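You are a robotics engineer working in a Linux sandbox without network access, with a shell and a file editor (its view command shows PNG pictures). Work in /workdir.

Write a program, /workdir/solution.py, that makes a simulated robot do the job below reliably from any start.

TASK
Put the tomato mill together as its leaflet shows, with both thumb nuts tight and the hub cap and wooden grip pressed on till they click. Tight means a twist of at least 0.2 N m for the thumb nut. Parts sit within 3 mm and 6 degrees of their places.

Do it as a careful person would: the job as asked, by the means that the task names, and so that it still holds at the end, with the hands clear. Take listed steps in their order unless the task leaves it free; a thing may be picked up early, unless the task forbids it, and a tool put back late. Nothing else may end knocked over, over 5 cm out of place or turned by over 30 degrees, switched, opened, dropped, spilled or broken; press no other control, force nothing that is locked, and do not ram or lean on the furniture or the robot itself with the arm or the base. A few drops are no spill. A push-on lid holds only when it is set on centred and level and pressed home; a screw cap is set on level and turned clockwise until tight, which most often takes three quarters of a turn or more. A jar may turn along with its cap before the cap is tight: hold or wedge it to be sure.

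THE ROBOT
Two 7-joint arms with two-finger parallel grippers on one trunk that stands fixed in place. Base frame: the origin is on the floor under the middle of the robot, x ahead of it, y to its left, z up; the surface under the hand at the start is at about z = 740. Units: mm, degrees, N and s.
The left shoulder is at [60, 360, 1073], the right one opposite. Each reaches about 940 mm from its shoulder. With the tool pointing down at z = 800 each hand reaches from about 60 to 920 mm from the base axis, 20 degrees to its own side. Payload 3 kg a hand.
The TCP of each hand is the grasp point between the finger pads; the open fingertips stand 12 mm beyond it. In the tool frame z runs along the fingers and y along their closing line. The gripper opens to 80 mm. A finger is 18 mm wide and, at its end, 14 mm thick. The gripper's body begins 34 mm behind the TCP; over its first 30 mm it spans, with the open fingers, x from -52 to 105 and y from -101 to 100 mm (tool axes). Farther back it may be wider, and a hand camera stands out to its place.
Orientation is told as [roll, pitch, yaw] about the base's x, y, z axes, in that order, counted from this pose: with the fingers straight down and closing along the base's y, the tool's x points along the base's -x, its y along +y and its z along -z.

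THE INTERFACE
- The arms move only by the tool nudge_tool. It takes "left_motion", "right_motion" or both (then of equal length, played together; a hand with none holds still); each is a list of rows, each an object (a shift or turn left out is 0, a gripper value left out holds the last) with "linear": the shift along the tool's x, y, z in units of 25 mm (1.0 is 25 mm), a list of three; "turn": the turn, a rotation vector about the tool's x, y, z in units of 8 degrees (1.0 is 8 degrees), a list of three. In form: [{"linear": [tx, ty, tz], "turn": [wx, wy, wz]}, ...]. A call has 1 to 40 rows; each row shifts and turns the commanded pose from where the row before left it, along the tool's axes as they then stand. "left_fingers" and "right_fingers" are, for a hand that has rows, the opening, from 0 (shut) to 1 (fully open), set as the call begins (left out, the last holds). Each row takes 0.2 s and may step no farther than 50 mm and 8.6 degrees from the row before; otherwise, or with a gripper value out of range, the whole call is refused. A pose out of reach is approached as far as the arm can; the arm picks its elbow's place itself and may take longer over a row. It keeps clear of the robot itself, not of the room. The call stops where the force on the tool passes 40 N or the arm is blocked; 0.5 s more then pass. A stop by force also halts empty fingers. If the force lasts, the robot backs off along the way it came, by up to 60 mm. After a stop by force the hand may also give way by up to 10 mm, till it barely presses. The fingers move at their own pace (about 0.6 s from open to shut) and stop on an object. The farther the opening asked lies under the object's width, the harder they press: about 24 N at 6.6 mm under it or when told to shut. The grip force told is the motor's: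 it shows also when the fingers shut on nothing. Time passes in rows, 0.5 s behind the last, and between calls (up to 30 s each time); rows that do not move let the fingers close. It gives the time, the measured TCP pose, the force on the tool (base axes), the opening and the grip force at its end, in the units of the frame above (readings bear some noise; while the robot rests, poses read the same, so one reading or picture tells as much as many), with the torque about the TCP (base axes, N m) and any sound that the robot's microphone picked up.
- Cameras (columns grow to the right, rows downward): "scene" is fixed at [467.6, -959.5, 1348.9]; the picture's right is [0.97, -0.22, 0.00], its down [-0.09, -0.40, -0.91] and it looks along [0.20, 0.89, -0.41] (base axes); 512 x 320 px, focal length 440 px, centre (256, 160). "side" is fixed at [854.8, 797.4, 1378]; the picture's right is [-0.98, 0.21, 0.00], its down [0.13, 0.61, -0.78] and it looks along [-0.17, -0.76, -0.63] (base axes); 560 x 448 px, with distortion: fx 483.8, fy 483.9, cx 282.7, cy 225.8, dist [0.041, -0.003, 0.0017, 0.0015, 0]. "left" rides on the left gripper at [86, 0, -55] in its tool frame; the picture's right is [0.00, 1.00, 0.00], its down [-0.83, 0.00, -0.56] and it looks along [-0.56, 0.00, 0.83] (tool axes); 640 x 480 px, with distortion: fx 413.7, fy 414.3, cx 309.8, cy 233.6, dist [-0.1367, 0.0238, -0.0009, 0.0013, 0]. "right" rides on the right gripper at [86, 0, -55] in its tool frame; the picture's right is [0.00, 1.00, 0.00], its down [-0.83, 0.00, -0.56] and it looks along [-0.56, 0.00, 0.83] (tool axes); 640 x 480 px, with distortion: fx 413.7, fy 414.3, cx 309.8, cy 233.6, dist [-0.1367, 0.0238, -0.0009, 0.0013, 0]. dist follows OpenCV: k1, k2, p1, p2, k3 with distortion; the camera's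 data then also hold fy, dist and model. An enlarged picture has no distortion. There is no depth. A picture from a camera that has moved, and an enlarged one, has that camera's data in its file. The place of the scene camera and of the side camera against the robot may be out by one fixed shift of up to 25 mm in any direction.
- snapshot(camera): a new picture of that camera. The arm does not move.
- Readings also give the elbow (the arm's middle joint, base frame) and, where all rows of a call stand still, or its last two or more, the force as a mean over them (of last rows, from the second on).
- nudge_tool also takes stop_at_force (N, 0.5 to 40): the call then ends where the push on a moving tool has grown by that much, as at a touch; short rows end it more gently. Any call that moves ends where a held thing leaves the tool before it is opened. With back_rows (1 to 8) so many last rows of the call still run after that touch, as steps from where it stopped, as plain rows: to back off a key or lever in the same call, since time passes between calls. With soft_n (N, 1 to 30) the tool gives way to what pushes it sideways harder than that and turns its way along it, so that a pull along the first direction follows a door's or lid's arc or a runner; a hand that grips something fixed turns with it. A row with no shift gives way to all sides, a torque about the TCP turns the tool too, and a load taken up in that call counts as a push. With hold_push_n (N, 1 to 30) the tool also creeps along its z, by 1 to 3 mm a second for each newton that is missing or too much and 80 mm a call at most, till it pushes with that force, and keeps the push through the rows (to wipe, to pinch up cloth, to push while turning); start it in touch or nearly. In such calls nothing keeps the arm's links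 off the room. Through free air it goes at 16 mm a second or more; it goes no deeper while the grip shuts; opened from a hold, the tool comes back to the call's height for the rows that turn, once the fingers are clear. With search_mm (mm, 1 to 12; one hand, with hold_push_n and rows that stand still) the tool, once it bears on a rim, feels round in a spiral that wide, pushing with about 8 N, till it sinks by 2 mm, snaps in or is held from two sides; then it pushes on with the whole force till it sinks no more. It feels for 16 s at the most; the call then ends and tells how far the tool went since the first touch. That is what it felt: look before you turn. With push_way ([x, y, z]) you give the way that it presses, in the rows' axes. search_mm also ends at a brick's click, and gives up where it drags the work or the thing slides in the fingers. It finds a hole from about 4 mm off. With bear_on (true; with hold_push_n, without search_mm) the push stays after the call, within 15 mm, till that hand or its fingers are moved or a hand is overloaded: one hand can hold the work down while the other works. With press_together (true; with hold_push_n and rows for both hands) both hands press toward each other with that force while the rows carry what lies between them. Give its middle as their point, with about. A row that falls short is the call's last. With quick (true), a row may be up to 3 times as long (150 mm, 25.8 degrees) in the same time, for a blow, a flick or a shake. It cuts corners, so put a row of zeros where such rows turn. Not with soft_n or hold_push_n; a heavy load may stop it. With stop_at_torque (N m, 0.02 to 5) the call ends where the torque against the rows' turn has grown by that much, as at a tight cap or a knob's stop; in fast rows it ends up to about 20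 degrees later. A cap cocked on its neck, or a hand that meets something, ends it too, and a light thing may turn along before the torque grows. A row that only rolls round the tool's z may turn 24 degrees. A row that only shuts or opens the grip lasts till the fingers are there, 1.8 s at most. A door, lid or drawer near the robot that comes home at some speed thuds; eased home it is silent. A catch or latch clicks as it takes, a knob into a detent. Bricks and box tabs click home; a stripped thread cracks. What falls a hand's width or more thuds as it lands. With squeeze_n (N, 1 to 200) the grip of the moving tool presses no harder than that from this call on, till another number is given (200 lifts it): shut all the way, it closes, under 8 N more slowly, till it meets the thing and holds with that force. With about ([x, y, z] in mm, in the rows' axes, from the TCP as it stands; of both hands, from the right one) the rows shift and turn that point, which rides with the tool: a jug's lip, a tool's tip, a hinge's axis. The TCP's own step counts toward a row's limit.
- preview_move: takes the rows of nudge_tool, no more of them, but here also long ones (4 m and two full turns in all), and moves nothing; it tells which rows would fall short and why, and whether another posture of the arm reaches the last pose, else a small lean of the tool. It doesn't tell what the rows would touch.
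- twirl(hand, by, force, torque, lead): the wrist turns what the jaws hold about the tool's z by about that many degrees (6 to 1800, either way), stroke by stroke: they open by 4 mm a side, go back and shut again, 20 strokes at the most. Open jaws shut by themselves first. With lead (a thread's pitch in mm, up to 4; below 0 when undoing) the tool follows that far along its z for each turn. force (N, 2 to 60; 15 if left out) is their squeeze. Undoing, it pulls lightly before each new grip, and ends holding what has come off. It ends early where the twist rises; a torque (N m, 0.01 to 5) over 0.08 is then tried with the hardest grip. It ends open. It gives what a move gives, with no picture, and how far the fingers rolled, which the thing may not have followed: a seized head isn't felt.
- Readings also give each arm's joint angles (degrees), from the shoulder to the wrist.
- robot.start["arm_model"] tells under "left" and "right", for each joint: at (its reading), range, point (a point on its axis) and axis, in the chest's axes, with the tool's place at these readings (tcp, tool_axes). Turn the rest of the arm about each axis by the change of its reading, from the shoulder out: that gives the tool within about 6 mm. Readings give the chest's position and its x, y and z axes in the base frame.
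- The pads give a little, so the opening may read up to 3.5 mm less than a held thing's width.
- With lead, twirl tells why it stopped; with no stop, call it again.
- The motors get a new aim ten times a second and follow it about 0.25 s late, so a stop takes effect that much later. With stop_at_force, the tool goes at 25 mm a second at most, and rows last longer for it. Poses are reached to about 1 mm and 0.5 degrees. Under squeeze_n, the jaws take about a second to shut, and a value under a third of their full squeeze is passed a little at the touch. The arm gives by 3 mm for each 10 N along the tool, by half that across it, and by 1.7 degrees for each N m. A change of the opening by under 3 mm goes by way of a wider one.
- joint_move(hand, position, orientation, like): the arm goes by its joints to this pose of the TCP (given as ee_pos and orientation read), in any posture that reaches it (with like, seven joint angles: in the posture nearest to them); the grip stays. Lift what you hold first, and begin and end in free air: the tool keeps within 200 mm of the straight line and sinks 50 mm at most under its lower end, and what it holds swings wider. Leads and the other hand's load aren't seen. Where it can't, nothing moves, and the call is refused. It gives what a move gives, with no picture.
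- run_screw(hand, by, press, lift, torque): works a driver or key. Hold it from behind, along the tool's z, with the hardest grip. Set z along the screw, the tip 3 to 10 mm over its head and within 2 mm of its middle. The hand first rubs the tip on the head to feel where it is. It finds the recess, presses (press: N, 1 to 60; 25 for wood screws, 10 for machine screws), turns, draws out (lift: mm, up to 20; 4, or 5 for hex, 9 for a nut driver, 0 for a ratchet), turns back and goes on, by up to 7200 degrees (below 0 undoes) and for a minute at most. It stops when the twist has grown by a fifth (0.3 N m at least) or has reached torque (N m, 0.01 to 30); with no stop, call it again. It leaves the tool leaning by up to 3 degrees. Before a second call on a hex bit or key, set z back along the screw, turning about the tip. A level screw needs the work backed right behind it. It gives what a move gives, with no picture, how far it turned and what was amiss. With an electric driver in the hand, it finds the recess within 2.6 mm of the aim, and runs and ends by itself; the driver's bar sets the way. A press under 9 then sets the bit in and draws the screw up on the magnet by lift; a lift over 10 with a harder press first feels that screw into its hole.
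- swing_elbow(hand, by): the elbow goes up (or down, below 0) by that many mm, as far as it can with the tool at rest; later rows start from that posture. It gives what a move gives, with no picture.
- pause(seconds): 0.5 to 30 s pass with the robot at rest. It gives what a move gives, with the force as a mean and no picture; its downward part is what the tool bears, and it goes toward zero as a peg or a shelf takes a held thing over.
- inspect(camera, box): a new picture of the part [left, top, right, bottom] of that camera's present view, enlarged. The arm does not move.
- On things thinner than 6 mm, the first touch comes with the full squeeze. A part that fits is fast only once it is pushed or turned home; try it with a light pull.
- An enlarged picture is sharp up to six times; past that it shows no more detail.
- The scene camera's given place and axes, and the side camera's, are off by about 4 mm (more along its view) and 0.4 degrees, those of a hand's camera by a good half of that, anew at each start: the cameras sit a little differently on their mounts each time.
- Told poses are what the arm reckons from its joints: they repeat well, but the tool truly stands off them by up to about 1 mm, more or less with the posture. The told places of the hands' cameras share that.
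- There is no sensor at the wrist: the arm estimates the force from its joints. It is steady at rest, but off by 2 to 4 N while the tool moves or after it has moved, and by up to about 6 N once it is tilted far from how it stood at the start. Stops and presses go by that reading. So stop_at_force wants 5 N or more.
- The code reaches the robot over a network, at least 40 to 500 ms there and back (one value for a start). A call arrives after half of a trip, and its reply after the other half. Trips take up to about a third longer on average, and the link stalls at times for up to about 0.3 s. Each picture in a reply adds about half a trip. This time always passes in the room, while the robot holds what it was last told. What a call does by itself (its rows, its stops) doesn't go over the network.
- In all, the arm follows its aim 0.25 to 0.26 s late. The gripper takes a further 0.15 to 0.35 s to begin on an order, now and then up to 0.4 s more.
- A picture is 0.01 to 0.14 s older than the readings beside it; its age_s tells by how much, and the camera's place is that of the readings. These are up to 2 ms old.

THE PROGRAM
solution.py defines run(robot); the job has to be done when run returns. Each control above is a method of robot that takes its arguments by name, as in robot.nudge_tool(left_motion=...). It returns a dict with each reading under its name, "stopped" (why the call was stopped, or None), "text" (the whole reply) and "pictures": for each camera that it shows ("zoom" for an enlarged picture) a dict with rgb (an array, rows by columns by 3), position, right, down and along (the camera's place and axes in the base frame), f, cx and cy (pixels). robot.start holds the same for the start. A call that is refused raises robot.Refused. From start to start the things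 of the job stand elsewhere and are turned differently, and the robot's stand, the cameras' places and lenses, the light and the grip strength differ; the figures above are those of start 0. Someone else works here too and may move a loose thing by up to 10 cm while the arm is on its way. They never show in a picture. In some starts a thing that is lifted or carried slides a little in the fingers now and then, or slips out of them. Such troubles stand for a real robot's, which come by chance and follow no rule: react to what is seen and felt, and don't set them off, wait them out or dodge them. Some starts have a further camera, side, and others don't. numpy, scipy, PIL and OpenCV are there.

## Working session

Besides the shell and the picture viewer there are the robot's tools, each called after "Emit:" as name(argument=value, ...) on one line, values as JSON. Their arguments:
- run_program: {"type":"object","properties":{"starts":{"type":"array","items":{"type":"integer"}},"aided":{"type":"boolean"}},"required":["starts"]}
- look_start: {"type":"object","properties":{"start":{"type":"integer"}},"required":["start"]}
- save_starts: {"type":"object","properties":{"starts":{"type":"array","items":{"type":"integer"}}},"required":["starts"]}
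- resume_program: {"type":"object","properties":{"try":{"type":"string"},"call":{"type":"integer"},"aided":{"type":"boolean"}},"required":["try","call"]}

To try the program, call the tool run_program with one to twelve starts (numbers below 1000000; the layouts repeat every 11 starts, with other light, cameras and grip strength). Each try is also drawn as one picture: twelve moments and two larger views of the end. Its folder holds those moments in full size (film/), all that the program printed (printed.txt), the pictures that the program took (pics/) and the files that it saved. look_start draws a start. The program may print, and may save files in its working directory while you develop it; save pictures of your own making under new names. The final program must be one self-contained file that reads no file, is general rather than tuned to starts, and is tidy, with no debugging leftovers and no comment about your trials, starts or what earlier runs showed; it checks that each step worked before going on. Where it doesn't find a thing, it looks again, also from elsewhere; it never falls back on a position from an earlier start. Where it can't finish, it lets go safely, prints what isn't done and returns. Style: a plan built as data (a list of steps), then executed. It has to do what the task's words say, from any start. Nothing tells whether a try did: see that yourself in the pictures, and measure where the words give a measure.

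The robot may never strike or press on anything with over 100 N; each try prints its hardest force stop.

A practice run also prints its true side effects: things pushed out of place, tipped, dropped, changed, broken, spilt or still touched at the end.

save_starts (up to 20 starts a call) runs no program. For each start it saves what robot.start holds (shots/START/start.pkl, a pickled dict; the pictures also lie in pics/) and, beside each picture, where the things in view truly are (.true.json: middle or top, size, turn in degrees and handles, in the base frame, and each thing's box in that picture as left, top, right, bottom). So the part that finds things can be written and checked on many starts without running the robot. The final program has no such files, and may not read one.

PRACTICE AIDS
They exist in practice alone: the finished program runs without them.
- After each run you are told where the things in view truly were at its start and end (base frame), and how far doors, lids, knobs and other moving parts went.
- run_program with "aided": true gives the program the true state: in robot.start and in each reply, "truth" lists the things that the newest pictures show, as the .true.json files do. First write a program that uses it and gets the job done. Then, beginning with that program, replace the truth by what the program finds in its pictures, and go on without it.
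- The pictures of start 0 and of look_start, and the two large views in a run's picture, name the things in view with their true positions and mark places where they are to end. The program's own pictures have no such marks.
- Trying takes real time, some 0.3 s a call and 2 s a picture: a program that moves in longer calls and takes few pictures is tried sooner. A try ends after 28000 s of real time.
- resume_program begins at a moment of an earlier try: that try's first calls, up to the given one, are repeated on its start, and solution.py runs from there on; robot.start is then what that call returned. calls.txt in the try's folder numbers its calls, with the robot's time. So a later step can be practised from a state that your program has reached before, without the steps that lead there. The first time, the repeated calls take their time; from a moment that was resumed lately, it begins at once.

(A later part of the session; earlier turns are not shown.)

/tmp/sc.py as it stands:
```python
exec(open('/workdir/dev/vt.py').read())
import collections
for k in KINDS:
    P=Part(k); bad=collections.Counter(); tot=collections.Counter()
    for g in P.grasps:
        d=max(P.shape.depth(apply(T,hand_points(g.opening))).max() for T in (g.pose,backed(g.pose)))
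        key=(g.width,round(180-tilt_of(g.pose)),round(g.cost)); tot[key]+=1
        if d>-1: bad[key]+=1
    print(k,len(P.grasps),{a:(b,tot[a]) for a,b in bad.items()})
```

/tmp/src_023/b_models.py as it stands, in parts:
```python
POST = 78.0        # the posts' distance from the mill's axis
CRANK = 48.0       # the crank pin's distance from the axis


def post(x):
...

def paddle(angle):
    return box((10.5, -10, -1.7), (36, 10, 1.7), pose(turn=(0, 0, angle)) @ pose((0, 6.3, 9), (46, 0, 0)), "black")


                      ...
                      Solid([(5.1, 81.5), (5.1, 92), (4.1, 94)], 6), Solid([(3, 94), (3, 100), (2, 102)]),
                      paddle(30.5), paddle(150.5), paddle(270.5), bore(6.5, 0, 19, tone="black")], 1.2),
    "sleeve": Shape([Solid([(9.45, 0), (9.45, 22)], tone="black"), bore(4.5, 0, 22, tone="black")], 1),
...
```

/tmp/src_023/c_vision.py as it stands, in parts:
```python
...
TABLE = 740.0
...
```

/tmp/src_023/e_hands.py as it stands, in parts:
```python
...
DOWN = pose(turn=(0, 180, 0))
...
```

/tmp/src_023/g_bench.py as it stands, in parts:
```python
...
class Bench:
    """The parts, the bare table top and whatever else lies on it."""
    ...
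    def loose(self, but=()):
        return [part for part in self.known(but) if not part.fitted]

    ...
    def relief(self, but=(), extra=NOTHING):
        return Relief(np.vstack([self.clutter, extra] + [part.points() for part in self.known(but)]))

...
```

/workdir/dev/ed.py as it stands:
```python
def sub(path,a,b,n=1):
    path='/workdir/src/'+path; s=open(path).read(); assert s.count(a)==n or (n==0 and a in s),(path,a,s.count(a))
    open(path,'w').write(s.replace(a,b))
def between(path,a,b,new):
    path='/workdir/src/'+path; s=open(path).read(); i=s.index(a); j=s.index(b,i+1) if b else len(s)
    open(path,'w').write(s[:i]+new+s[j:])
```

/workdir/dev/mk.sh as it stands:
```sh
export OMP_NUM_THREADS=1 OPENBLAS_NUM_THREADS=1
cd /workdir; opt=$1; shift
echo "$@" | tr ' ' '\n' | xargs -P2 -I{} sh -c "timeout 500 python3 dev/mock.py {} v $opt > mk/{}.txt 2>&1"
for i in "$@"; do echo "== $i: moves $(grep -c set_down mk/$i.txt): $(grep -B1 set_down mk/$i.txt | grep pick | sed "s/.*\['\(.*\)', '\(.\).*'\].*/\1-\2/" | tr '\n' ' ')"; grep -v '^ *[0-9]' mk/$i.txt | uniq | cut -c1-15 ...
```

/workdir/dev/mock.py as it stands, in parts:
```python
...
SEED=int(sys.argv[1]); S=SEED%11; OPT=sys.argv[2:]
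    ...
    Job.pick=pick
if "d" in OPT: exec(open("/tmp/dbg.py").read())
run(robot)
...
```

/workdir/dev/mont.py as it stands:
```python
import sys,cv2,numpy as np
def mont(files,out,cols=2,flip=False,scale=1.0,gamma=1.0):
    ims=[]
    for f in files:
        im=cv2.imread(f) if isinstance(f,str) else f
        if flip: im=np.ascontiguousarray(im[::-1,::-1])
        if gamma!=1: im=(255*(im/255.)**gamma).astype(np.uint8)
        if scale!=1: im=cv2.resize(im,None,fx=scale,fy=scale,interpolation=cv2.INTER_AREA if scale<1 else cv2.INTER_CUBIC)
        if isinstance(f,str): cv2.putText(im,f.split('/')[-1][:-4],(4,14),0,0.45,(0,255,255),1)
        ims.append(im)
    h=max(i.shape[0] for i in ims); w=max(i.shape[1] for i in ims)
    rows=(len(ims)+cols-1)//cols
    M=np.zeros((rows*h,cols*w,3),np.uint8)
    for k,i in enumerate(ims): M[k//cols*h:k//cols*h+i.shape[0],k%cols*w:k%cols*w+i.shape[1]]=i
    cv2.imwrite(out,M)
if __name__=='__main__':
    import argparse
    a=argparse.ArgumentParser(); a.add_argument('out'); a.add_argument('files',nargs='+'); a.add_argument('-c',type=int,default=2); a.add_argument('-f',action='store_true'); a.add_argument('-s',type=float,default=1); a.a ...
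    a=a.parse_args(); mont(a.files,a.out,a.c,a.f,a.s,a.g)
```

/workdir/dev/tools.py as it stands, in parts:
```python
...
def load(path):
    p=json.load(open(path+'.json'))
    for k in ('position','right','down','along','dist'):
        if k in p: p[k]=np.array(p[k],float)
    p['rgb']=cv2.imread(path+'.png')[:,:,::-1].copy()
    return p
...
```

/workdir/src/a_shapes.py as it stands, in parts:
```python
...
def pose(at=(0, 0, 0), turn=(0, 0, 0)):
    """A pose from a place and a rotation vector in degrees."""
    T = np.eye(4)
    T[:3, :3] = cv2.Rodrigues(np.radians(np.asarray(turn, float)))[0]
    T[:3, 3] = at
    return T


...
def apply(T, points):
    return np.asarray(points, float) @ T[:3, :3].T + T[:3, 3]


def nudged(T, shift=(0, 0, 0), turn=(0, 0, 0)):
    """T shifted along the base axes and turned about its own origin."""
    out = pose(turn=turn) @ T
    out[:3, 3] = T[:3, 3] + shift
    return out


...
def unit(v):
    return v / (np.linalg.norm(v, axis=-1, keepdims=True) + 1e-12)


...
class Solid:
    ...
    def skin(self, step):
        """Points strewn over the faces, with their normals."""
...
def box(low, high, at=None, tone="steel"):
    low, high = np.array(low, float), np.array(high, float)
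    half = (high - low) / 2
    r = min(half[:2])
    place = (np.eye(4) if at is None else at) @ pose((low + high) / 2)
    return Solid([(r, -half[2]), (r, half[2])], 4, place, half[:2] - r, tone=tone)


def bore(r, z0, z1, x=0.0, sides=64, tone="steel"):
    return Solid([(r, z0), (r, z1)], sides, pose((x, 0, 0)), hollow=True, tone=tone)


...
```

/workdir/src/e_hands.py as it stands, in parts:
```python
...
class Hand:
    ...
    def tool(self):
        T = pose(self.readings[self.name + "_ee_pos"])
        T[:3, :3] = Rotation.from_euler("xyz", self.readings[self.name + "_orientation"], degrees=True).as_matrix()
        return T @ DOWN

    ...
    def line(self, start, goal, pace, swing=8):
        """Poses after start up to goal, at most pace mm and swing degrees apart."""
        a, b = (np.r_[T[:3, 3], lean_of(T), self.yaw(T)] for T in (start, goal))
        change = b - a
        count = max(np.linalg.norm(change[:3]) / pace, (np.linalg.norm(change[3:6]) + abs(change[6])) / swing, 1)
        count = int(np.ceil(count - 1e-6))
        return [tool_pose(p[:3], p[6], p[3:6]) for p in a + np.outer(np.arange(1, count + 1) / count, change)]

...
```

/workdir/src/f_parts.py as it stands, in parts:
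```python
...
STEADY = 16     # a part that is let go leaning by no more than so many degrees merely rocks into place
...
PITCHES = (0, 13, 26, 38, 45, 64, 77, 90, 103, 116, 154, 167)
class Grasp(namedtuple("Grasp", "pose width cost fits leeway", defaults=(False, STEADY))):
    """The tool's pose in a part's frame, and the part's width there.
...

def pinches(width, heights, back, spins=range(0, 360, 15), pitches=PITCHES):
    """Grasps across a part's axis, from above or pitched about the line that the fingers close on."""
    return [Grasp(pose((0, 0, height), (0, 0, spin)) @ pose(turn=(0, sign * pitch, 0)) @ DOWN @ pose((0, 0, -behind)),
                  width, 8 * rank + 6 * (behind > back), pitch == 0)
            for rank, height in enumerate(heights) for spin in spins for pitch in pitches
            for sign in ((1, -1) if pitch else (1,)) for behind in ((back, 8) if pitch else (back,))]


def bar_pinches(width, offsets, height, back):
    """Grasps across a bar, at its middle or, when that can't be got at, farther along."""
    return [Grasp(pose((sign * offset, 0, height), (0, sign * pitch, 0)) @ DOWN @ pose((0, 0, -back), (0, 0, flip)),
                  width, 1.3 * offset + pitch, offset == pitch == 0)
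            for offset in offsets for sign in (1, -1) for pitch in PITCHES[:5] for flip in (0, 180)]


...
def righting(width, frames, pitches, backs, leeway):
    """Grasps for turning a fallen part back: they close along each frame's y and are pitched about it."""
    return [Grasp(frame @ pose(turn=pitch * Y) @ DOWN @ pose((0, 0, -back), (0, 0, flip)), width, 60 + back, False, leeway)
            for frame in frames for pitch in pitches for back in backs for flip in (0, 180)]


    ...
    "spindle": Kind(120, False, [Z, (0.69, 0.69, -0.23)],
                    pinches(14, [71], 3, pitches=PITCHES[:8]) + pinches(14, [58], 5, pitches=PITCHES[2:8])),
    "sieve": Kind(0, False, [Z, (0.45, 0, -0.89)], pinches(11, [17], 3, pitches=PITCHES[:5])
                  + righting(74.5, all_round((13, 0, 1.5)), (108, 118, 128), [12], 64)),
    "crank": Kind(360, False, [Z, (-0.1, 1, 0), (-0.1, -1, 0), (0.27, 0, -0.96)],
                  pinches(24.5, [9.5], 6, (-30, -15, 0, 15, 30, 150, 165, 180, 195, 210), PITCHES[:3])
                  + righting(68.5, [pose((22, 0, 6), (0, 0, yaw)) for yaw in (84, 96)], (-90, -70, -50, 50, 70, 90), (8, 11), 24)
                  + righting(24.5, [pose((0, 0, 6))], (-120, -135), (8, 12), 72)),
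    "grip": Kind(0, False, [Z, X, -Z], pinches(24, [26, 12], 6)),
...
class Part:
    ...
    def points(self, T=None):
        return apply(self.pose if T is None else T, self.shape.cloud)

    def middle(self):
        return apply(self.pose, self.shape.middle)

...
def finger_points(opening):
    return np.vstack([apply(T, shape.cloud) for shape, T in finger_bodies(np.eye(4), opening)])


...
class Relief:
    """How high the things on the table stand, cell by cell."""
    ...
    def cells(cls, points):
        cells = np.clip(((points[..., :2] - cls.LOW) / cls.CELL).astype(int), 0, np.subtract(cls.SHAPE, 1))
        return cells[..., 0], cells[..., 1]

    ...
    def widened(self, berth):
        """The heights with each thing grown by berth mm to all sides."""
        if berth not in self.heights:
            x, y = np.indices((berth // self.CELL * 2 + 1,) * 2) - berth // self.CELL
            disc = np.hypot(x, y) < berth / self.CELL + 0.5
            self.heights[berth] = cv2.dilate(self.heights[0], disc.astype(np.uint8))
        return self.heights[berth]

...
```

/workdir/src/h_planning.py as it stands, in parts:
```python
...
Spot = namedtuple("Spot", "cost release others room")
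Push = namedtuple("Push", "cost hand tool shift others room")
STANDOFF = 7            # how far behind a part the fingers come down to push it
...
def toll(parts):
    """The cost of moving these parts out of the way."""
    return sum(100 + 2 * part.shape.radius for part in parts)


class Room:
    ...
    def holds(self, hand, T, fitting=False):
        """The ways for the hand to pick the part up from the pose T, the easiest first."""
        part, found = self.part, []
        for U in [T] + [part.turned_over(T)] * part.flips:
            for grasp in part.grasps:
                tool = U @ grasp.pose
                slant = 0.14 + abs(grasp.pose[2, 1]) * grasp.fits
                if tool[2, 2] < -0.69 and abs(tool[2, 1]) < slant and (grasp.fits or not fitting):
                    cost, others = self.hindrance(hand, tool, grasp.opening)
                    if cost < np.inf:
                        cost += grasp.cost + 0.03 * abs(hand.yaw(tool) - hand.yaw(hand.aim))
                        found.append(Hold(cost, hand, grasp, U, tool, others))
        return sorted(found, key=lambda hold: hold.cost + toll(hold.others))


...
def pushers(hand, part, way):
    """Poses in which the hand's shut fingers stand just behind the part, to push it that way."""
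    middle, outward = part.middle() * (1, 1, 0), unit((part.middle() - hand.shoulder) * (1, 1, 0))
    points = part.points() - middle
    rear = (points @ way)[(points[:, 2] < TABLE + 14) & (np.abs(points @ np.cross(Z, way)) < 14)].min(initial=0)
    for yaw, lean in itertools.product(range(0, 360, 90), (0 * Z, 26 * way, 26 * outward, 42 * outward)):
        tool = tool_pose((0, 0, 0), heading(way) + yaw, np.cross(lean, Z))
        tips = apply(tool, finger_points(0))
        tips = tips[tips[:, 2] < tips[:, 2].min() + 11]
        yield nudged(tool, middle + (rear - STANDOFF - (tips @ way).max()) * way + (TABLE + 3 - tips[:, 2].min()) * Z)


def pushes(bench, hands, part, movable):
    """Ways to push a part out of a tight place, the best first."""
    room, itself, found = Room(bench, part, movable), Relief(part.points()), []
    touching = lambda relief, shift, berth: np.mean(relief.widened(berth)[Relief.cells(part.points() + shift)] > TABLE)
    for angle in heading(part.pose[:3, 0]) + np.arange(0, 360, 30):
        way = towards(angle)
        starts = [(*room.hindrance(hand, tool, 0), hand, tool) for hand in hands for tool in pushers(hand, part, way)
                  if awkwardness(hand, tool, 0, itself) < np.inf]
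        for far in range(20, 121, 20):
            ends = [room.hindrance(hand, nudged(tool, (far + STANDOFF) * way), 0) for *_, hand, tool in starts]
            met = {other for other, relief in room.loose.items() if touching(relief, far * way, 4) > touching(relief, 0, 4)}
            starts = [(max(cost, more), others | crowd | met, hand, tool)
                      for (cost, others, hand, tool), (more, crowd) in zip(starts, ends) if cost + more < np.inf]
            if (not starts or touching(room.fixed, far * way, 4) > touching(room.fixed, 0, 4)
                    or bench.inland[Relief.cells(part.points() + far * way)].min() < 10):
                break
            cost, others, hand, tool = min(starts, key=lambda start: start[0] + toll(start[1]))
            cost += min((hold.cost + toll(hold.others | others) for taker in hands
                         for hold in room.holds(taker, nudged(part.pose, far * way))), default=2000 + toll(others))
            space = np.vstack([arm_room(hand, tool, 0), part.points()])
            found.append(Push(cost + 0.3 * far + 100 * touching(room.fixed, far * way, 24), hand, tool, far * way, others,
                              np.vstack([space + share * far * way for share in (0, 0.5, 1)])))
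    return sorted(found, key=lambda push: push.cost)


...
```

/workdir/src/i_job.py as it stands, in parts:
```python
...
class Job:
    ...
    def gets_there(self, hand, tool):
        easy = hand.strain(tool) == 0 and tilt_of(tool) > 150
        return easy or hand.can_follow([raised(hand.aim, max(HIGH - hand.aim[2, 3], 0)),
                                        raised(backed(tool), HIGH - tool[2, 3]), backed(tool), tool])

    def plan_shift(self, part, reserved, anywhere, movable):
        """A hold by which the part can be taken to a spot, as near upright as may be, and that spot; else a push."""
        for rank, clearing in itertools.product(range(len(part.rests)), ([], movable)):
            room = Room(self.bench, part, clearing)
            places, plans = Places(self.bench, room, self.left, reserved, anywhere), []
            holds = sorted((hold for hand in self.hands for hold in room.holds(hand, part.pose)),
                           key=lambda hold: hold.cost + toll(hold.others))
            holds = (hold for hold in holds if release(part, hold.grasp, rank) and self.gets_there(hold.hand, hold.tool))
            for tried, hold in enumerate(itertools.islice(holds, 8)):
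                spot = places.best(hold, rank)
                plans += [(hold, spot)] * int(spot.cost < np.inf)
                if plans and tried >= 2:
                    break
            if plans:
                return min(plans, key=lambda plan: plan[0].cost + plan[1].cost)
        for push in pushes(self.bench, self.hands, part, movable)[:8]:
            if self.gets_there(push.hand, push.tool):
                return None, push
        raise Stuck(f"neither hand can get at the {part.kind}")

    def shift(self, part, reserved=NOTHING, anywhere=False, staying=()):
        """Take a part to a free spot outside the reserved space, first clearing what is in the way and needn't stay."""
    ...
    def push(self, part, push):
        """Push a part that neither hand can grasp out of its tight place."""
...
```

```bash
cd /workdir; python3 - <<'E'
exec(open('/workdir/dev/ed.py').read())
sub('f_parts.py','righting(24.5, [pose((0, 0, 6))], (-120, -135), (8, 12), 72)','righting(13, [pose((44, 0, 6))], (120, 135), [4], 72)')
E
grep -v "^ *[0-9].* \(bring_on\|carry\)" mk/18.txt | head -34 | cut -c1-130;  grep -v "^ *[0-9].* \(bring_on\|carry\)" mk/2.txt | sed -n 15,50p | cut -c1-130; cat /tmp/dbg.py
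```

```text
   ** fallen crank [633. 100. 755.] 164
     2 survey     ['stand', 'left']  14s cpu 0.2  tool [ 460.  340. 1103.] yaw 0 lean 0
    16 pick       ['bridge', 'left']  17s cpu 0.2  tool [693. 101. 768.] yaw -84 lean 0
    33 set_down   ['left', 'left']  11s cpu 0.3  tool [ 661. -129.  800.] yaw -104 lean 0
    44 drag       ['left']  27s cpu 0.3  tool [712. 125. 955.] yaw 84 lean 0
    71 pick       ['cup', 'left']  16s cpu 0.2  tool [701. 313. 804.] yaw -78 lean 0
   104 pick       ['bowl', 'left']  14s cpu 0.1  tool [787. 334. 800.] yaw -82 lean 24
   155 pick       ['spindle', 'right']  18s cpu 0.1  tool [766. -86. 828.] yaw 74 lean 0
   174 set_down   ['right', 'right']  13s cpu 0.3  tool [647. 180. 859.] yaw -26 lean 0
   !! strain right [647. 180. 955.] -26 0
   !! strain right [647. 180. 955.] -26 0
   186 pick       ['nut', 'left']  20s cpu 0.2  tool [616.   7. 769.] yaw 41 lean 0
   206 set_down   ['left', 'left']  12s cpu 0.2  tool [631. 291. 801.] yaw 41 lean 0
   221 pick       ['sieve', 'right']  23s cpu 0.2  tool [880. -68. 777.] yaw 216 lean 38
   244 set_down   ['right', 'right']  11s cpu 0.2  tool [648.   2. 805.] yaw 216 lean 38
   254 pick       ['sieve', 'left']  24s cpu 0.2  tool [661.  11. 774.] yaw 21 lean 0
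   295 pick       ['spindle', 'left']  14s cpu 0.1  tool [647. 180. 828.] yaw -26 lean 0
   333 pick       ['sleeve', 'left']  17s cpu 0.2  tool [621. 206. 776.] yaw -36 lean 0
sleeve: neither hand can get at the sleeve
   369 survey     ['sleeve', 'left']  16s cpu 0.2  tool [ 460.  340. 1103.] yaw 0 lean 0
sleeve: neither hand can get at the sleeve
   387 survey     ['sleeve', 'left']  14s cpu 0.2  tool [ 460.  340. 1103.] yaw 0 lean 0
sleeve: neither hand can get at the sleeve
   404 survey     ['sleeve', 'left']  14s cpu 0.2  tool [ 460.  340. 1103.] yaw 0 lean 0
sleeve: neither hand can get at the sleeve
   420 survey     ['sleeve', 'left']  14s cpu 0.2  tool [ 460.  340. 1103.] yaw 0 lean 0
sleeve: neither hand can get at the sleeve
   437 survey     ['sleeve', 'left']  14s cpu 0.2  tool [ 460.  340. 1103.] yaw 0 lean 0
sleeve: neither hand can get at the sleeve
   454 survey     ['sleeve', 'left']  14s cpu 0.2  tool [ 460.  340. 1103.] yaw 0 lean 0
sleeve: neither hand can get at the sleeve
   470 survey     ['sleeve', 'left']  14s cpu 0.2  tool [ 460.  340. 1103.] yaw 0 lean 0
sleeve: neither hand can get at the sleeve
Not done: sleeve, spring, bridge, nut, nut, spindle, crank, grip, crank, cap
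   290 pick       ['bridge', 'left']  15s cpu 0.1  tool [ 621. -129.  768.] yaw -90 lean 0
   305 set_down   ['left', 'left']  12s cpu 0.2  tool [611. 291. 800.] yaw -90 lean 0
   318 push       ['spindle', 'left']  25s cpu 0.2  tool [ 460.  340. 1103.] yaw 0 lean 0
spindle: the spindle can't be seen where it was slid to
   348 survey     ['spindle', 'left']  19s cpu 0.2  tool [ 460.  340. 1103.] yaw 0 lean 0
   367 pick       ['grip', 'left']  20s cpu 0.1  tool [661.  21. 786.] yaw 46 lean 0
   387 set_down   ['left', 'left']  12s cpu 0.2  tool [681. 321. 818.] yaw 46 lean 0
   399 push       ['crank', 'left']  23s cpu 0.2  tool [ 460.  340. 1103.] yaw 0 lean 0
   423 pick       ['nut', 'right']  13s cpu 0.1  tool [599.  16. 769.] yaw 7 lean 0
   436 set_down   ['right', 'right']  10s cpu 0.1  tool [ 631. -159.  801.] yaw 7 lean 0
   446 push       ['crank', 'left']  19s cpu 0.2  tool [ 460.  340. 1103.] yaw 0 lean 0
   465 push       ['crank', 'left']  17s cpu 0.2  tool [ 460.  340. 1103.] yaw 0 lean 0
   482 push       ['crank', 'left']  22s cpu 0.3  tool [ 460.  340. 1103.] yaw 0 lean 0
   503 push       ['crank', 'left']  22s cpu 0.4  tool [ 460.  340. 1103.] yaw 0 lean 0
spindle: the way to the spindle can't be cleared
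   528 survey     ['spindle', 'left']  14s cpu 0.2  tool [ 460.  340. 1103.] yaw 0 lean 0
   543 push       ['crank', 'left']  21s cpu 0.2  tool [ 460.  340. 1103.] yaw 0 lean 0
   564 push       ['crank', 'left']  22s cpu 0.2  tool [ 460.  340. 1103.] yaw 0 lean 0
   586 push       ['crank', 'left']  17s cpu 0.2  tool [ 460.  340. 1103.] yaw 0 lean 0
   603 push       ['crank', 'left']  17s cpu 0.2  tool [ 460.  340. 1103.] yaw 0 lean 0
   620 push       ['crank', 'left']  17s cpu 0.2  tool [ 460.  340. 1103.] yaw 0 lean 0
spindle: the way to the spindle can't be cleared
   640 survey     ['spindle', 'left']  14s cpu 0.1  tool [ 460.  340. 1103.] yaw 0 lean 0
   654 push       ['crank', 'left']  18s cpu 0.2  tool [ 460.  340. 1103.] yaw 0 lean 0
   672 push       ['crank', 'left']  17s cpu 0.2  tool [ 460.  340. 1103.] yaw 0 lean 0
   689 push       ['crank', 'left']  22s cpu 0.2  tool [ 460.  340. 1103.] yaw 0 lean 0
   711 push       ['crank', 'left']  22s cpu 0.3  tool [ 460.  340. 1103.] yaw 0 lean 0
   732 push       ['crank', 'left']  22s cpu 0.2  tool [ 460.  340. 1103.] yaw 0 lean 0
spindle: the way to the spindle can't be cleared
   760 survey     ['spindle', 'left']  14s cpu 0.1  tool [ 460.  340. 1103.] yaw 0 lean 0
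   774 push       ['crank', 'left']  18s cpu 0.2  tool [ 460.  340. 1103.] yaw 0 lean 0
   792 push       ['crank', 'left']  17s cpu 0.2  tool [ 460.  340. 1103.] yaw 0 lean 0
   809 push       ['crank', 'left']  17s cpu 0.2  tool [ 460.  340. 1103.] yaw 0 lean 0
   826 push       ['crank', 'left']  17s cpu 0.3  tool [ 460.  340. 1103.] yaw 0 lean 0
   843 push       ['crank', 'left']  17s cpu 0.2  tool [ 460.  340. 1103.] yaw 0 lean 0
spindle: the way to the spindle can't be cleared
st=next(w for w in WORLD if w[0]=='stand'); br=next(w for w in WORLD if w[0]=='bridge')
br[1]=st[1]@pose((5,-(57.5+11+14),0))
if br[1][0,3]>st[1][0,3]: br[1]=st[1]@pose((5,(57.5+11+14),0))
```

```bash
cd /workdir; export OMP_NUM_THREADS=1 OPENBLAS_NUM_THREADS=1; cat >> dev/vt.py <<'E'
def topview(bench,extra=(),scale=1.3):
    r=bench.relief(); h=r.widened(2)-TABLE
    im=np.dstack([np.where(bench.inland>18,70,np.where(bench.table>0,40,0))]*3).astype(np.uint8)
    im[h>0.5]=cv2.applyColorMap(np.clip(40+h*1.3,0,255).astype(np.uint8),cv2.COLORMAP_JET)[h>0.5]
    for pts,c in extra: im[Relief.cells(np.asarray(pts))]=c
    im=cv2.resize(im,None,fx=2*scale,fy=2*scale,interpolation=cv2.INTER_NEAREST)[::-1,::-1].copy(); H,W=im.shape[:2]
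    px=lambda p:(int(W-(p[1]-Relief.LOW[1])*scale),int(H-(p[0]-Relief.LOW[0])*scale))
    for p in bench.loose(): cv2.putText(im,p.kind,px(p.middle()),0,.45,(255,255,255),1)
    for x in range(500,1001,100): cv2.putText(im,str(x),px((x,500)),0,.4,(0,255,255),1)
    for y in range(-400,501,100): cv2.putText(im,str(y),px((500,y)),0,.4,(0,255,255),1)
    return im[int(60*scale):int(590*scale),int(40*scale):int(980*scale)]
def dumpbench(b,f): pickle.dump(([(p.kind,p.pose,p.fitted) for p in b.parts],b.mill,b.slide,b.clutter,b.table,b.inland),open(f,'wb'))
def loadbench(f):
    b=Bench(); parts,b.mill,b.slide,b.clutter,b.table,b.inland=pickle.load(open(f,'rb')); b.mapped=True
    for p,(k,T,x) in zip(b.parts,parts): p.pose,p.fitted=T,x
    return b
E
python3 - <<'E'
p='/workdir/dev/mock.py'; s=open(p).read()
s=s.replace('if "d" in OPT:','''_pushes=pushes; NP=[0]
def pushes(bench,hands,part,*a):
    if NP[0]==0: dumpbench(bench,f'/workdir/mk/{SEED}.pkl'); cv2.imwrite(f'/workdir/mk/{SEED}.png',topview(bench))
    NP[0]+=1; print('   ** pushes for',part.kind)
    if NP[0]>8: print('GIVE UP'); sys.exit()
    return _pushes(bench,hands,part,*a)
if "d" in OPT:''')
open(p,'w').write(s)
E
(sh dev/mk.sh "fall spindle" 2 &  sh dev/mk.sh "fall crank" 18; wait); python3 -c "
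import cv2,numpy as np
cv2.imwrite('/workdir/v/a.png',np.vstack([cv2.imread(f'/workdir/mk/{i}.png') for i in (2,18)]))"
```

```text
== 2: moves 7: bridge-l grip-r sleeve-l sieve-r bridge-l grip-l nut-r 
   ** fallen spindle [725. -30. 767.] 103
   ** pushes for spindle
spindle: the spindle can't be seen where it was slid to
   ** pushes for spindle
   ** pushes for crank
   ** pushes for spindle
   ** pushes for crank
   ** pushes for spindle
   ** pushes for crank
   ** pushes for spindle
GIVE UP
== 18: moves 4: bridge-l spindle-r nut-l sieve-r 
   ** fallen crank [633. 100. 755.] 164
   !! strain right [647. 180. 955.] -26 0
   ** pushes for crank
   ** pushes for sleeve
sleeve: neither hand can get at the sleeve
   ** pushes for crank
   ** pushes for sleeve
sleeve: neither hand can get at the sleeve
   ** pushes for crank
   ** pushes for sleeve
sleeve: neither hand can get at the sleeve
   ** pushes for crank
   ** pushes for sleeve
sleeve: neither hand can get at the sleeve
```

View /workdir/v/a.png

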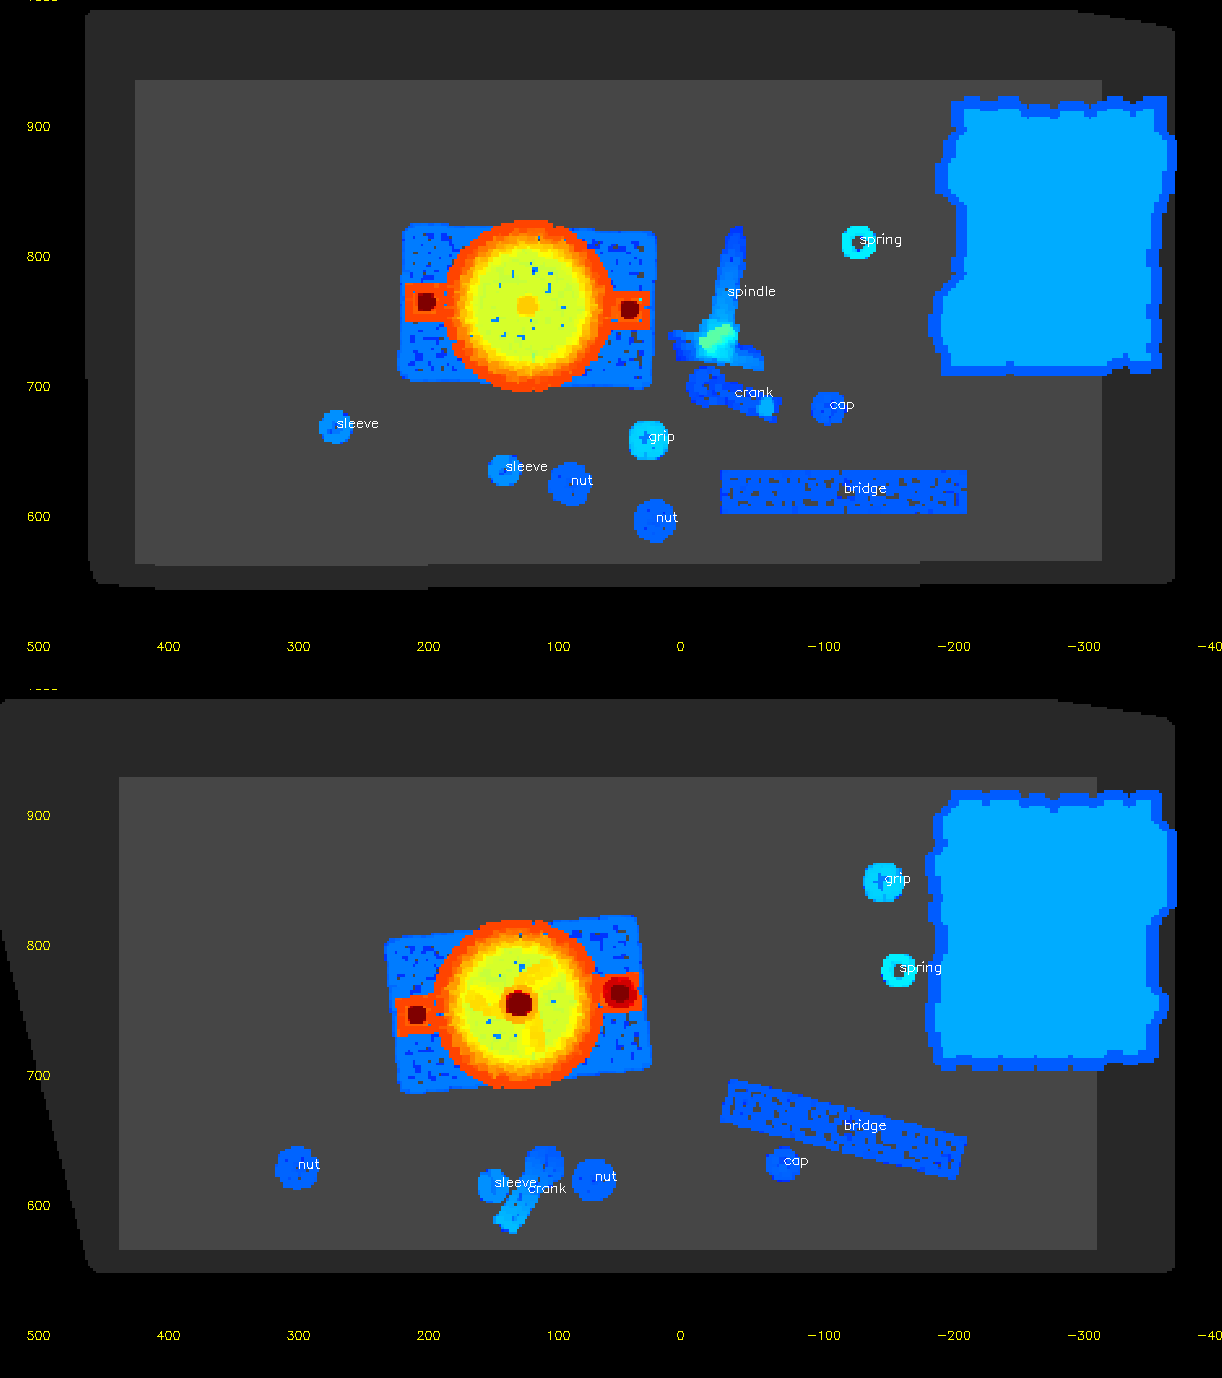

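```bash
cd /workdir; export OMP_NUM_THREADS=1 OPENBLAS_NUM_THREADS=1; python3 - <<'E'
p='/workdir/dev/mock.py'; s=open(p).read()
a=s.index('_pushes=pushes'); b=s.index('if "d" in OPT:')
s=s[:a]+'''_pushes=pushes; NP=[0]; PICS=[]
def pushes(bench,hands,part,*a):
    dumpbench(bench,f'/workdir/mk/{SEED}_{NP[0]}.pkl')
    NP[0]+=1; r=_pushes(bench,hands,part,*a); print('   ** pushes for',part.kind,[(round(p.cost),p.hand.name[0],p.shift[:2].round().tolist(),[o.kind for o in p.others]) for p in r[:2]])
    PICS.append(topview(bench,[(apply(r[0].tool,finger_points(0)),(255,0,255)),(part.points()+r[0].shift,(0,255,0))] if r else [],.7))
    cv2.imwrite(f'/workdir/mk/{SEED}.png',np.vstack([np.hstack((PICS+[PICS[0]*0])[i:i+2]) for i in range(0,len(PICS),2)]))
    if NP[0]>7: print('GIVE UP'); sys.exit()
    return r
'''+s[b:]
open(p,'w').write(s)
E
(sh dev/mk.sh "fall spindle" 2 &  sh dev/mk.sh "fall crank" 18; wait)
```

```text
== 2: moves 7: bridge-l grip-r sleeve-l sieve-r bridge-l grip-l nut-r 
   ** fallen spindle [725. -30. 767.] 103
   ** pushes for spindle [(2333, 'r', [16.0, 12.0], ['bridge']), (2498, 'r', [18.0, -8.0], ['crank', 'grip', 'nut'])]
   ** pushes for spindle [(2038, 'r', [16.0, 12.0], []), (2498, 'r', [18.0, -8.0], ['crank', 'grip', 'nut'])]
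spindle: the spindle can't be seen where it was slid to
   ** pushes for spindle [(2498, 'r', [18.0, -8.0], ['crank', 'grip', 'nut']), (2504, 'r', [37.0, -16.0], ['crank', 'grip', 'nut'])]
   ** pushes for crank [(2070, 'r', [-4.0, 20.0], [])]
   ** pushes for spindle [(2225, 'r', [18.0, -8.0], ['crank']), (2230, 'r', [37.0, -16.0], ['crank'])]
   ** pushes for crank [(2070, 'r', [4.0, -20.0], [])]
   ** pushes for spindle [(2225, 'r', [18.0, -8.0], ['crank']), (2230, 'r', [37.0, -16.0], ['crank'])]
   ** pushes for crank [(2055, 'r', [-4.0, 20.0], [])]
GIVE UP
== 18: moves 4: bridge-l spindle-r nut-l sieve-r 
   ** fallen crank [633. 100. 755.] 164
   !! strain right [647. 180. 955.] -26 0
   ** pushes for crank []
   ** pushes for sleeve []
sleeve: neither hand can get at the sleeve
   ** pushes for crank []
   ** pushes for sleeve []
sleeve: neither hand can get at the sleeve
   ** pushes for crank []
   ** pushes for sleeve []
sleeve: neither hand can get at the sleeve
   ** pushes for crank []
   ** pushes for sleeve []
GIVE UP
```

View /workdir/mk/2.png

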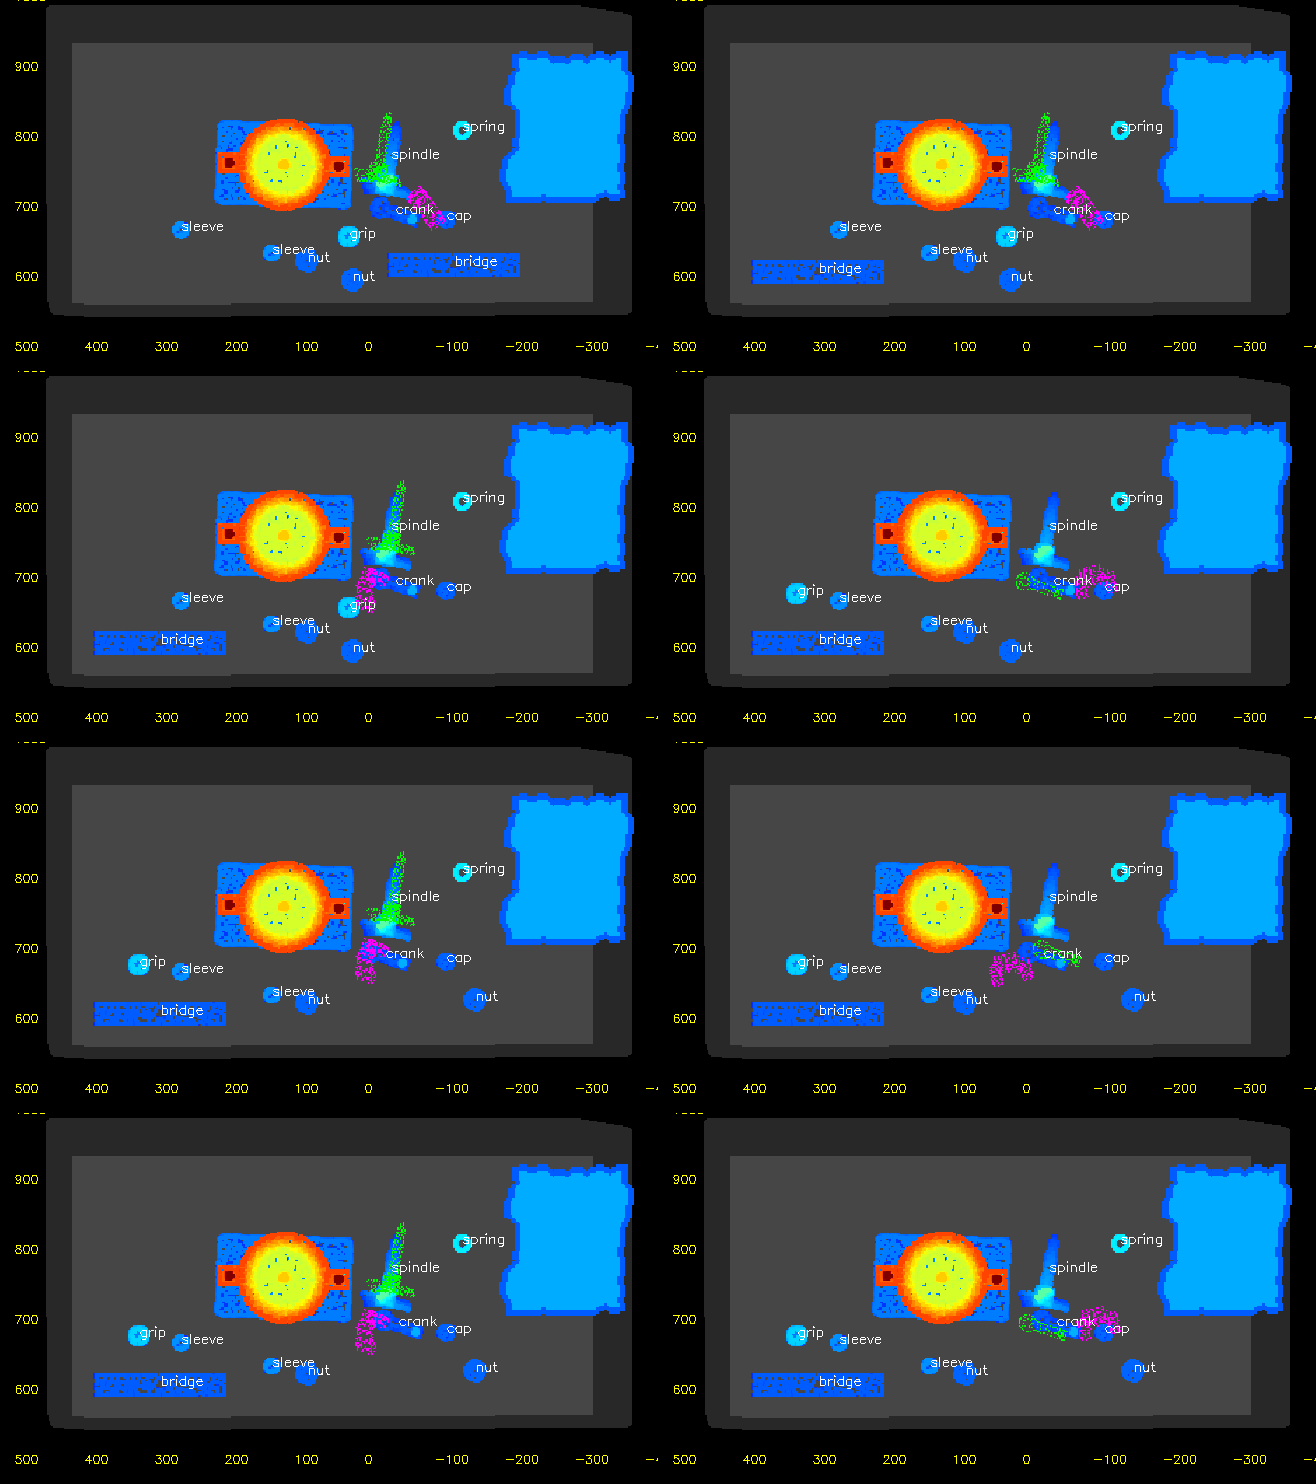

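```bash
cd /workdir; cat > /tmp/e8.py <<'E'
exec(open('/workdir/dev/ed.py').read())
f='f_parts.py'
between(f,'def pinches(','def bar_pinches','''def pinches(width, heights, back, spins=range(0, 360, 15), pitches=PITCHES, x=0):
    """Grasps across an axis: from above, squarely or off the pads' middle, or pitched about the fingers' closing line."""
    ways = [(sign * pitch, 0, behind) for pitch in pitches if pitch for sign in (1, -1) for behind in (back, 8)]
    ways += [(0, aside, back) for aside in (0, -5, 5) if 0 in pitches]
    return [Grasp(pose((x, 0, height), spin * Z) @ pose(turn=pitch * Y) @ DOWN @ pose((aside, 0, -behind)), width,
                  8 * rank + 6 * (behind > back) + 10 * abs(aside) + 2 * x, pitch == aside == x == 0)
            for rank, height in enumerate(heights) for spin in spins for pitch, aside, behind in ways]


''')
sub(f,'pinches(14, [58], 5, pitches=PITCHES[2:8])),','''pinches(14, [58], 5, pitches=PITCHES[2:8])
                    + righting(20, [blade @ pose((32, 0, 0)) for blade in BLADES], range(30, 151, 20), [2], STEADY)
                    + righting(3.4, [blade @ pose((32, 0, 0), 90 * X) for blade in BLADES], range(50, 131, 20), [2], STEADY)),''')
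sub(f,'''PITCHES[:3])
                  + righting(68.5''','''PITCHES[:3])
                  + pinches(8, [21], 4, pitches=PITCHES[:4], x=CRANK)
                  + righting(68.5''')
sub(f,'righting(13, [pose((44, 0, 6))], (120, 135), [4], 72)','''righting(13, [pose((x, 0, 6)) for x in (28, 50)], (120, 135, 164, 190), [6], 72)
                  + righting(12, [pose((x, 0, 6), 90 * X) for x in (0, 26)], (-26, 0, 26, 154, 180, 206), [8], STEADY)''')
f='b_models.py'
between(f,'def paddle(','SHAPES','')
sub(f,"CRANK = 48.0       # the crank pin's distance from the axis\n","CRANK = 48.0       # the crank pin's distance from the axis\nBLADES = [pose(turn=angle * Z) @ pose((0, 6.3, 9), 46 * X) for angle in (30.5, 150.5, 270.5)]       # of the spindle\n")
sub(f,'paddle(30.5), paddle(150.5), paddle(270.5), bore(6.5, 0, 19, tone="black")], 1.2),','*[box((10.5, -10, -1.7), (36, 10, 1.7), blade, "black") for blade in BLADES],\n                      bore(6.5, 0, 19, tone="black")], 1.2),')
f='h_planning.py'
sub(f,'''                slant = 0.14 + abs(grasp.pose[2, 1]) * grasp.fits
                if tool[2, 2] < -0.69 and abs(tool[2, 1]) < slant and (grasp.fits or not fitting):''','''                if tool[2, 2] < -0.69 and abs(tool[2, 1]) < 0.56 and (grasp.fits or not fitting):''')
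sub(f,'Push = namedtuple("Push", "cost hand tool shift others room")','Push = namedtuple("Push", "cost hand tool shift others room frees")')
sub(f,'middle, outward = part.middle() * (1, 1, 0), unit((part.middle() - hand.shoulder) * (1, 1, 0))','middle = apply(part.pose, part.shape.skin.mean(0)) * (1, 1, 0)\n    outward = unit((middle - hand.shoulder) * (1, 1, 0))')
sub(f,'''            cost += min((hold.cost + toll(hold.others | others) for taker in hands
                         for hold in room.holds(taker, nudged(part.pose, far * way))), default=2000 + toll(others))
''','''            after = [hold.cost + toll(hold.others | others) for taker in hands
                     for hold in room.holds(taker, nudged(part.pose, far * way))]
            cost += min(after, default=2000 + toll(others))
''')
sub(f,'for share in (0, 0.5, 1)])))','for share in (0, 0.5, 1)]), bool(after)))')
f='i_job.py'
sub(f,'            if self.gets_there(push.hand, push.tool):','            if (push.frees or not anywhere) and self.gets_there(push.hand, push.tool):')
E
python3 /tmp/e8.py; export OMP_NUM_THREADS=1 OPENBLAS_NUM_THREADS=1; python3 /tmp/sc.py; (sh dev/mk.sh "fall spindle" 2 &  sh dev/mk.sh "fall crank" 18; wait);  sh dev/mk.sh "fall crank" 15 17
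```

```text
stand 0 {}
bridge 148 {(28, 38, 38): (4, 4), (28, 45, 45): (4, 4), (28, 38, 54): (2, 4), (28, 45, 61): (2, 4), (28, 45, 78): (2, 4)}
bowl 12 {(4, 24, 0): (12, 12)}
cup 144 {(3, 0, 0): (48, 48), (3, 48, 64): (96, 96)}
spindle 1392 {}
sieve 600 {}
crank 558 {(8, 0, 146): (19, 48), (8, 13, 96): (24, 48), (8, 26, 96): (28, 48), (8, 38, 96): (28, 48), (8, 38, 102): (24, 48), (8, 0, 96): (8, 24)}
grip 2256 {}
nut 1128 {}
sleeve 1128 {}
cap 1128 {}
spring 1128 {}
== 2: moves 7: bridge-l grip-r sleeve-l sieve-r spindle-l spindle-l spring-r 
   ** fallen spindle [725. -30. 767.] 103
START 2 time 941 calls 496 pics 121 cpu 35 fitted 13
== 18: moves 4: bridge-l spindle-r nut-l sieve-r 
   ** fallen crank [633. 100. 755.] 164
   !! strain right [647. 180. 955.] -26 0
   ** pushes for crank []
   ** pushes for sleeve []
sleeve: neither hand can get at the sleeve
   ** pushes for crank []
   ** pushes for sleeve []
sleeve: neither hand can get at the sleeve
   ** pushes for crank []
   ** pushes for sleeve []
sleeve: neither hand can get at the sleeve
   ** pushes for crank []
   ** pushes for sleeve []
GIVE UP
== 15: moves 6: bridge-l sieve-r spindle-r spring-r crank-r grip-r 
   ** fallen crank [728. -61. 755.] 164
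START 4 time 916 calls 476 pics 118 cpu 28 fitted 13
== 17: moves 7: bridge-l sieve-r spindle-r spring-r grip-r cap-r 
   ** fallen crank [ 666. -115.  755.] 164
   !! dropped crank 16.6
START 6 time 950 calls 495 pics 121 cpu 22 fitted 13
```

```bash
cd /workdir; python3 - <<'E'
exec(open('/workdir/dev/ed.py').read())
sub('f_parts.py','pinches(8, [21], 4, pitches=PITCHES[:4], x=CRANK)','pinches(8, [23], 5, pitches=PITCHES[:2], x=CRANK)')
E
sed -i 's/grep -v .put together. | head -14/grep -v "put together\\|slipped out" | head -12/' dev/mk.sh; timeout 570 sh dev/mk.sh slip $(seq 200 217)
```

```text
(no output)
```

```bash
cd /workdir; pkill -f mock.py; for i in $(seq 200 217); do [ -f mk/$i.txt ] && { echo "== $i"; grep -v '^ *[0-9]' mk/$i.txt | uniq | cut -c1-130 | grep -v 'put together\|slipped out' | head -10; }; done
```

```text
== 200
   ** slip sleeve [672. 116. 749.] 0.0
   ** pushes for sleeve []
sleeve: neither hand can get at the sleeve
   ** pushes for sleeve []
sleeve: neither hand can get at the sleeve
   ** pushes for sleeve []
sleeve: neither hand can get at the sleeve
   ** pushes for sleeve []
sleeve: neither hand can get at the sleeve
   ** pushes for sleeve []
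== 201
   ** pushes for sieve [(138, 'r', [-4.0, 20.0], []), (330, 'r', [13.0, -15.0], ['spindle'])]
sieve: the sieve can't be seen where it was slid to
   ** pushes for sieve [(138, 'r', [-4.0, 20.0], []), (334, 'r', [13.0, -15.0], ['spindle'])]
sieve: the sieve can't be seen where it was slid to
   ** pushes for sieve [(138, 'r', [-4.0, 20.0], []), (334, 'r', [13.0, -15.0], ['spindle'])]
sieve: the sieve can't be seen where it was slid to
   ** pushes for sieve [(139, 'r', [-4.0, 20.0], []), (331, 'r', [13.0, -15.0], ['spindle'])]
sieve: the sieve can't be seen where it was slid to
   ** pushes for sieve [(139, 'r', [-4.0, 20.0], []), (331, 'r', [13.0, -15.0], ['spindle'])]
sieve: the sieve can't be seen where it was slid to
== 202
   ** slip bridge [ 560. -109.  740.] 1.0
   ** slip sleeve [702. 100. 740.] 1.0
   ** pushes for sleeve []
sleeve: neither hand can get at the sleeve
   ** pushes for sleeve []
sleeve: neither hand can get at the sleeve
   ** pushes for sleeve []
sleeve: neither hand can get at the sleeve
   ** pushes for sleeve []
sleeve: neither hand can get at the sleeve
== 203
   ** slip spindle [ 597. -171.  767.] -0.0
   ** slip nut [621. 117. 753.] 0.0
   ** pushes for nut [(11, 'l', [-0.0, 20.0], []), (17, 'l', [-0.0, 40.0], [])]
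   ** pushes for nut [(14, 'l', [-1.0, 20.0], []), (20, 'l', [-2.0, 40.0], [])]
   ** pushes for nut [(13, 'l', [8.0, 18.0], []), (13, 'l', [-8.0, -18.0], [])]
   ** pushes for nut [(7, 'l', [7.0, 19.0], []), (12, 'l', [-7.0, -19.0], [])]
   ** pushes for nut [(7, 'l', [15.0, 14.0], []), (7, 'l', [6.0, 19.0], [])]
nut: the nut can't be brought to hand
   ** pushes for nut [(8, 'l', [13.0, 15.0], []), (8, 'l', [-13.0, -15.0], [])]
   ** pushes for nut [(6, 'l', [-12.0, -16.0], []), (12, 'l', [12.0, 16.0], [])]
== 204
   ** slip sleeve [632. 120. 740.] 1.0
   ** slip bridge [691.  -3. 740.] 1.0
   ** pushes for bridge [(63, 'r', [59.0, -54.0], []), (80, 'r', [44.0, -41.0], [])]
START 6 time 1051 calls 557 pics 139 cpu 27 fitted 13
== 205
   ** slip sleeve [677.  76. 740.] 1.0
   ** pushes for sleeve []
sleeve: neither hand can get at the sleeve
   ** pushes for sleeve []
sleeve: neither hand can get at the sleeve
   ** pushes for sleeve []
sleeve: neither hand can get at the sleeve
   ** pushes for sleeve []
sleeve: neither hand can get at the sleeve
   ** pushes for sleeve []
== 206
   ** slip sleeve [684. 216. 749.] 0.0
   ** pushes for sleeve [(31, 'l', [30.0, 52.0], []), (33, 'l', [20.0, 35.0], [])]
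   ** slip sleeve [706. 291. 749.] 0.0
   ** slip nut [686.  29. 740.] 1.0
   ** slip cap [698.  89. 750.] 0.0
   ** pushes for cap []
cap: neither hand can get at the cap
   ** pushes for cap []
cap: neither hand can get at the cap
   ** pushes for cap []
== 207
   ** slip sieve [871. -63. 761.] -1.0
   ** slip sieve [839. -88. 740.] 1.0
START 9 time 1002 calls 536 pics 134 cpu 29 fitted 13
== 208
   ** slip sieve [676. -20. 761.] -1.0
   ** slip sleeve [668. 108. 740.] 1.0
   ** slip sleeve [637.  73. 749.] 0.0
   ** pushes for sleeve []
sleeve: neither hand can get at the sleeve
   ** pushes for sleeve []
sleeve: neither hand can get at the sleeve
   ** pushes for sleeve []
sleeve: neither hand can get at the sleeve
   ** pushes for sleeve []
== 209
   ** slip cup [670. 268. 781.] 0.0
   !! hand left hits cup 0.9 [590. 256. 815.]
   !! hand left hits cup 1.0 [590. 256. 805.]
   ** slip sieve [835. -16. 761.] -1.0
   ** pushes for sieve [(2338, 'r', [9.0, 18.0], ['spring', 'grip'])]
   ** pushes for sieve [(2029, 'r', [9.0, 18.0], [])]
   ** pushes for sieve []
sieve: neither hand can get at the sieve
   ** pushes for sieve []
sieve: neither hand can get at the sieve
== 210
   ** slip bowl [882. 364. 740.] 1.0
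   ** slip spring [677.  61. 750.] 0.0
   ** pushes for nut []
   ** pushes for spring []
spring: neither hand can get at the spring
   ** pushes for nut []
   ** pushes for spring []
spring: neither hand can get at the spring
   ** pushes for nut []
   ** pushes for spring []
== 211
   ** slip spindle [651.  19. 740.] 1.0
   ** slip bridge [629. -20. 740.] 1.0
   ** slip crank [751. -25. 752.] 0.0
START 2 time 1115 calls 610 pics 151 cpu 46 fitted 13
== 212
== 213
   ** slip sieve [813. -18. 761.] -1.0
   !! dropped sieve 10.3
START 4 time 918 calls 487 pics 123 cpu 29 fitted 13
== 214
```

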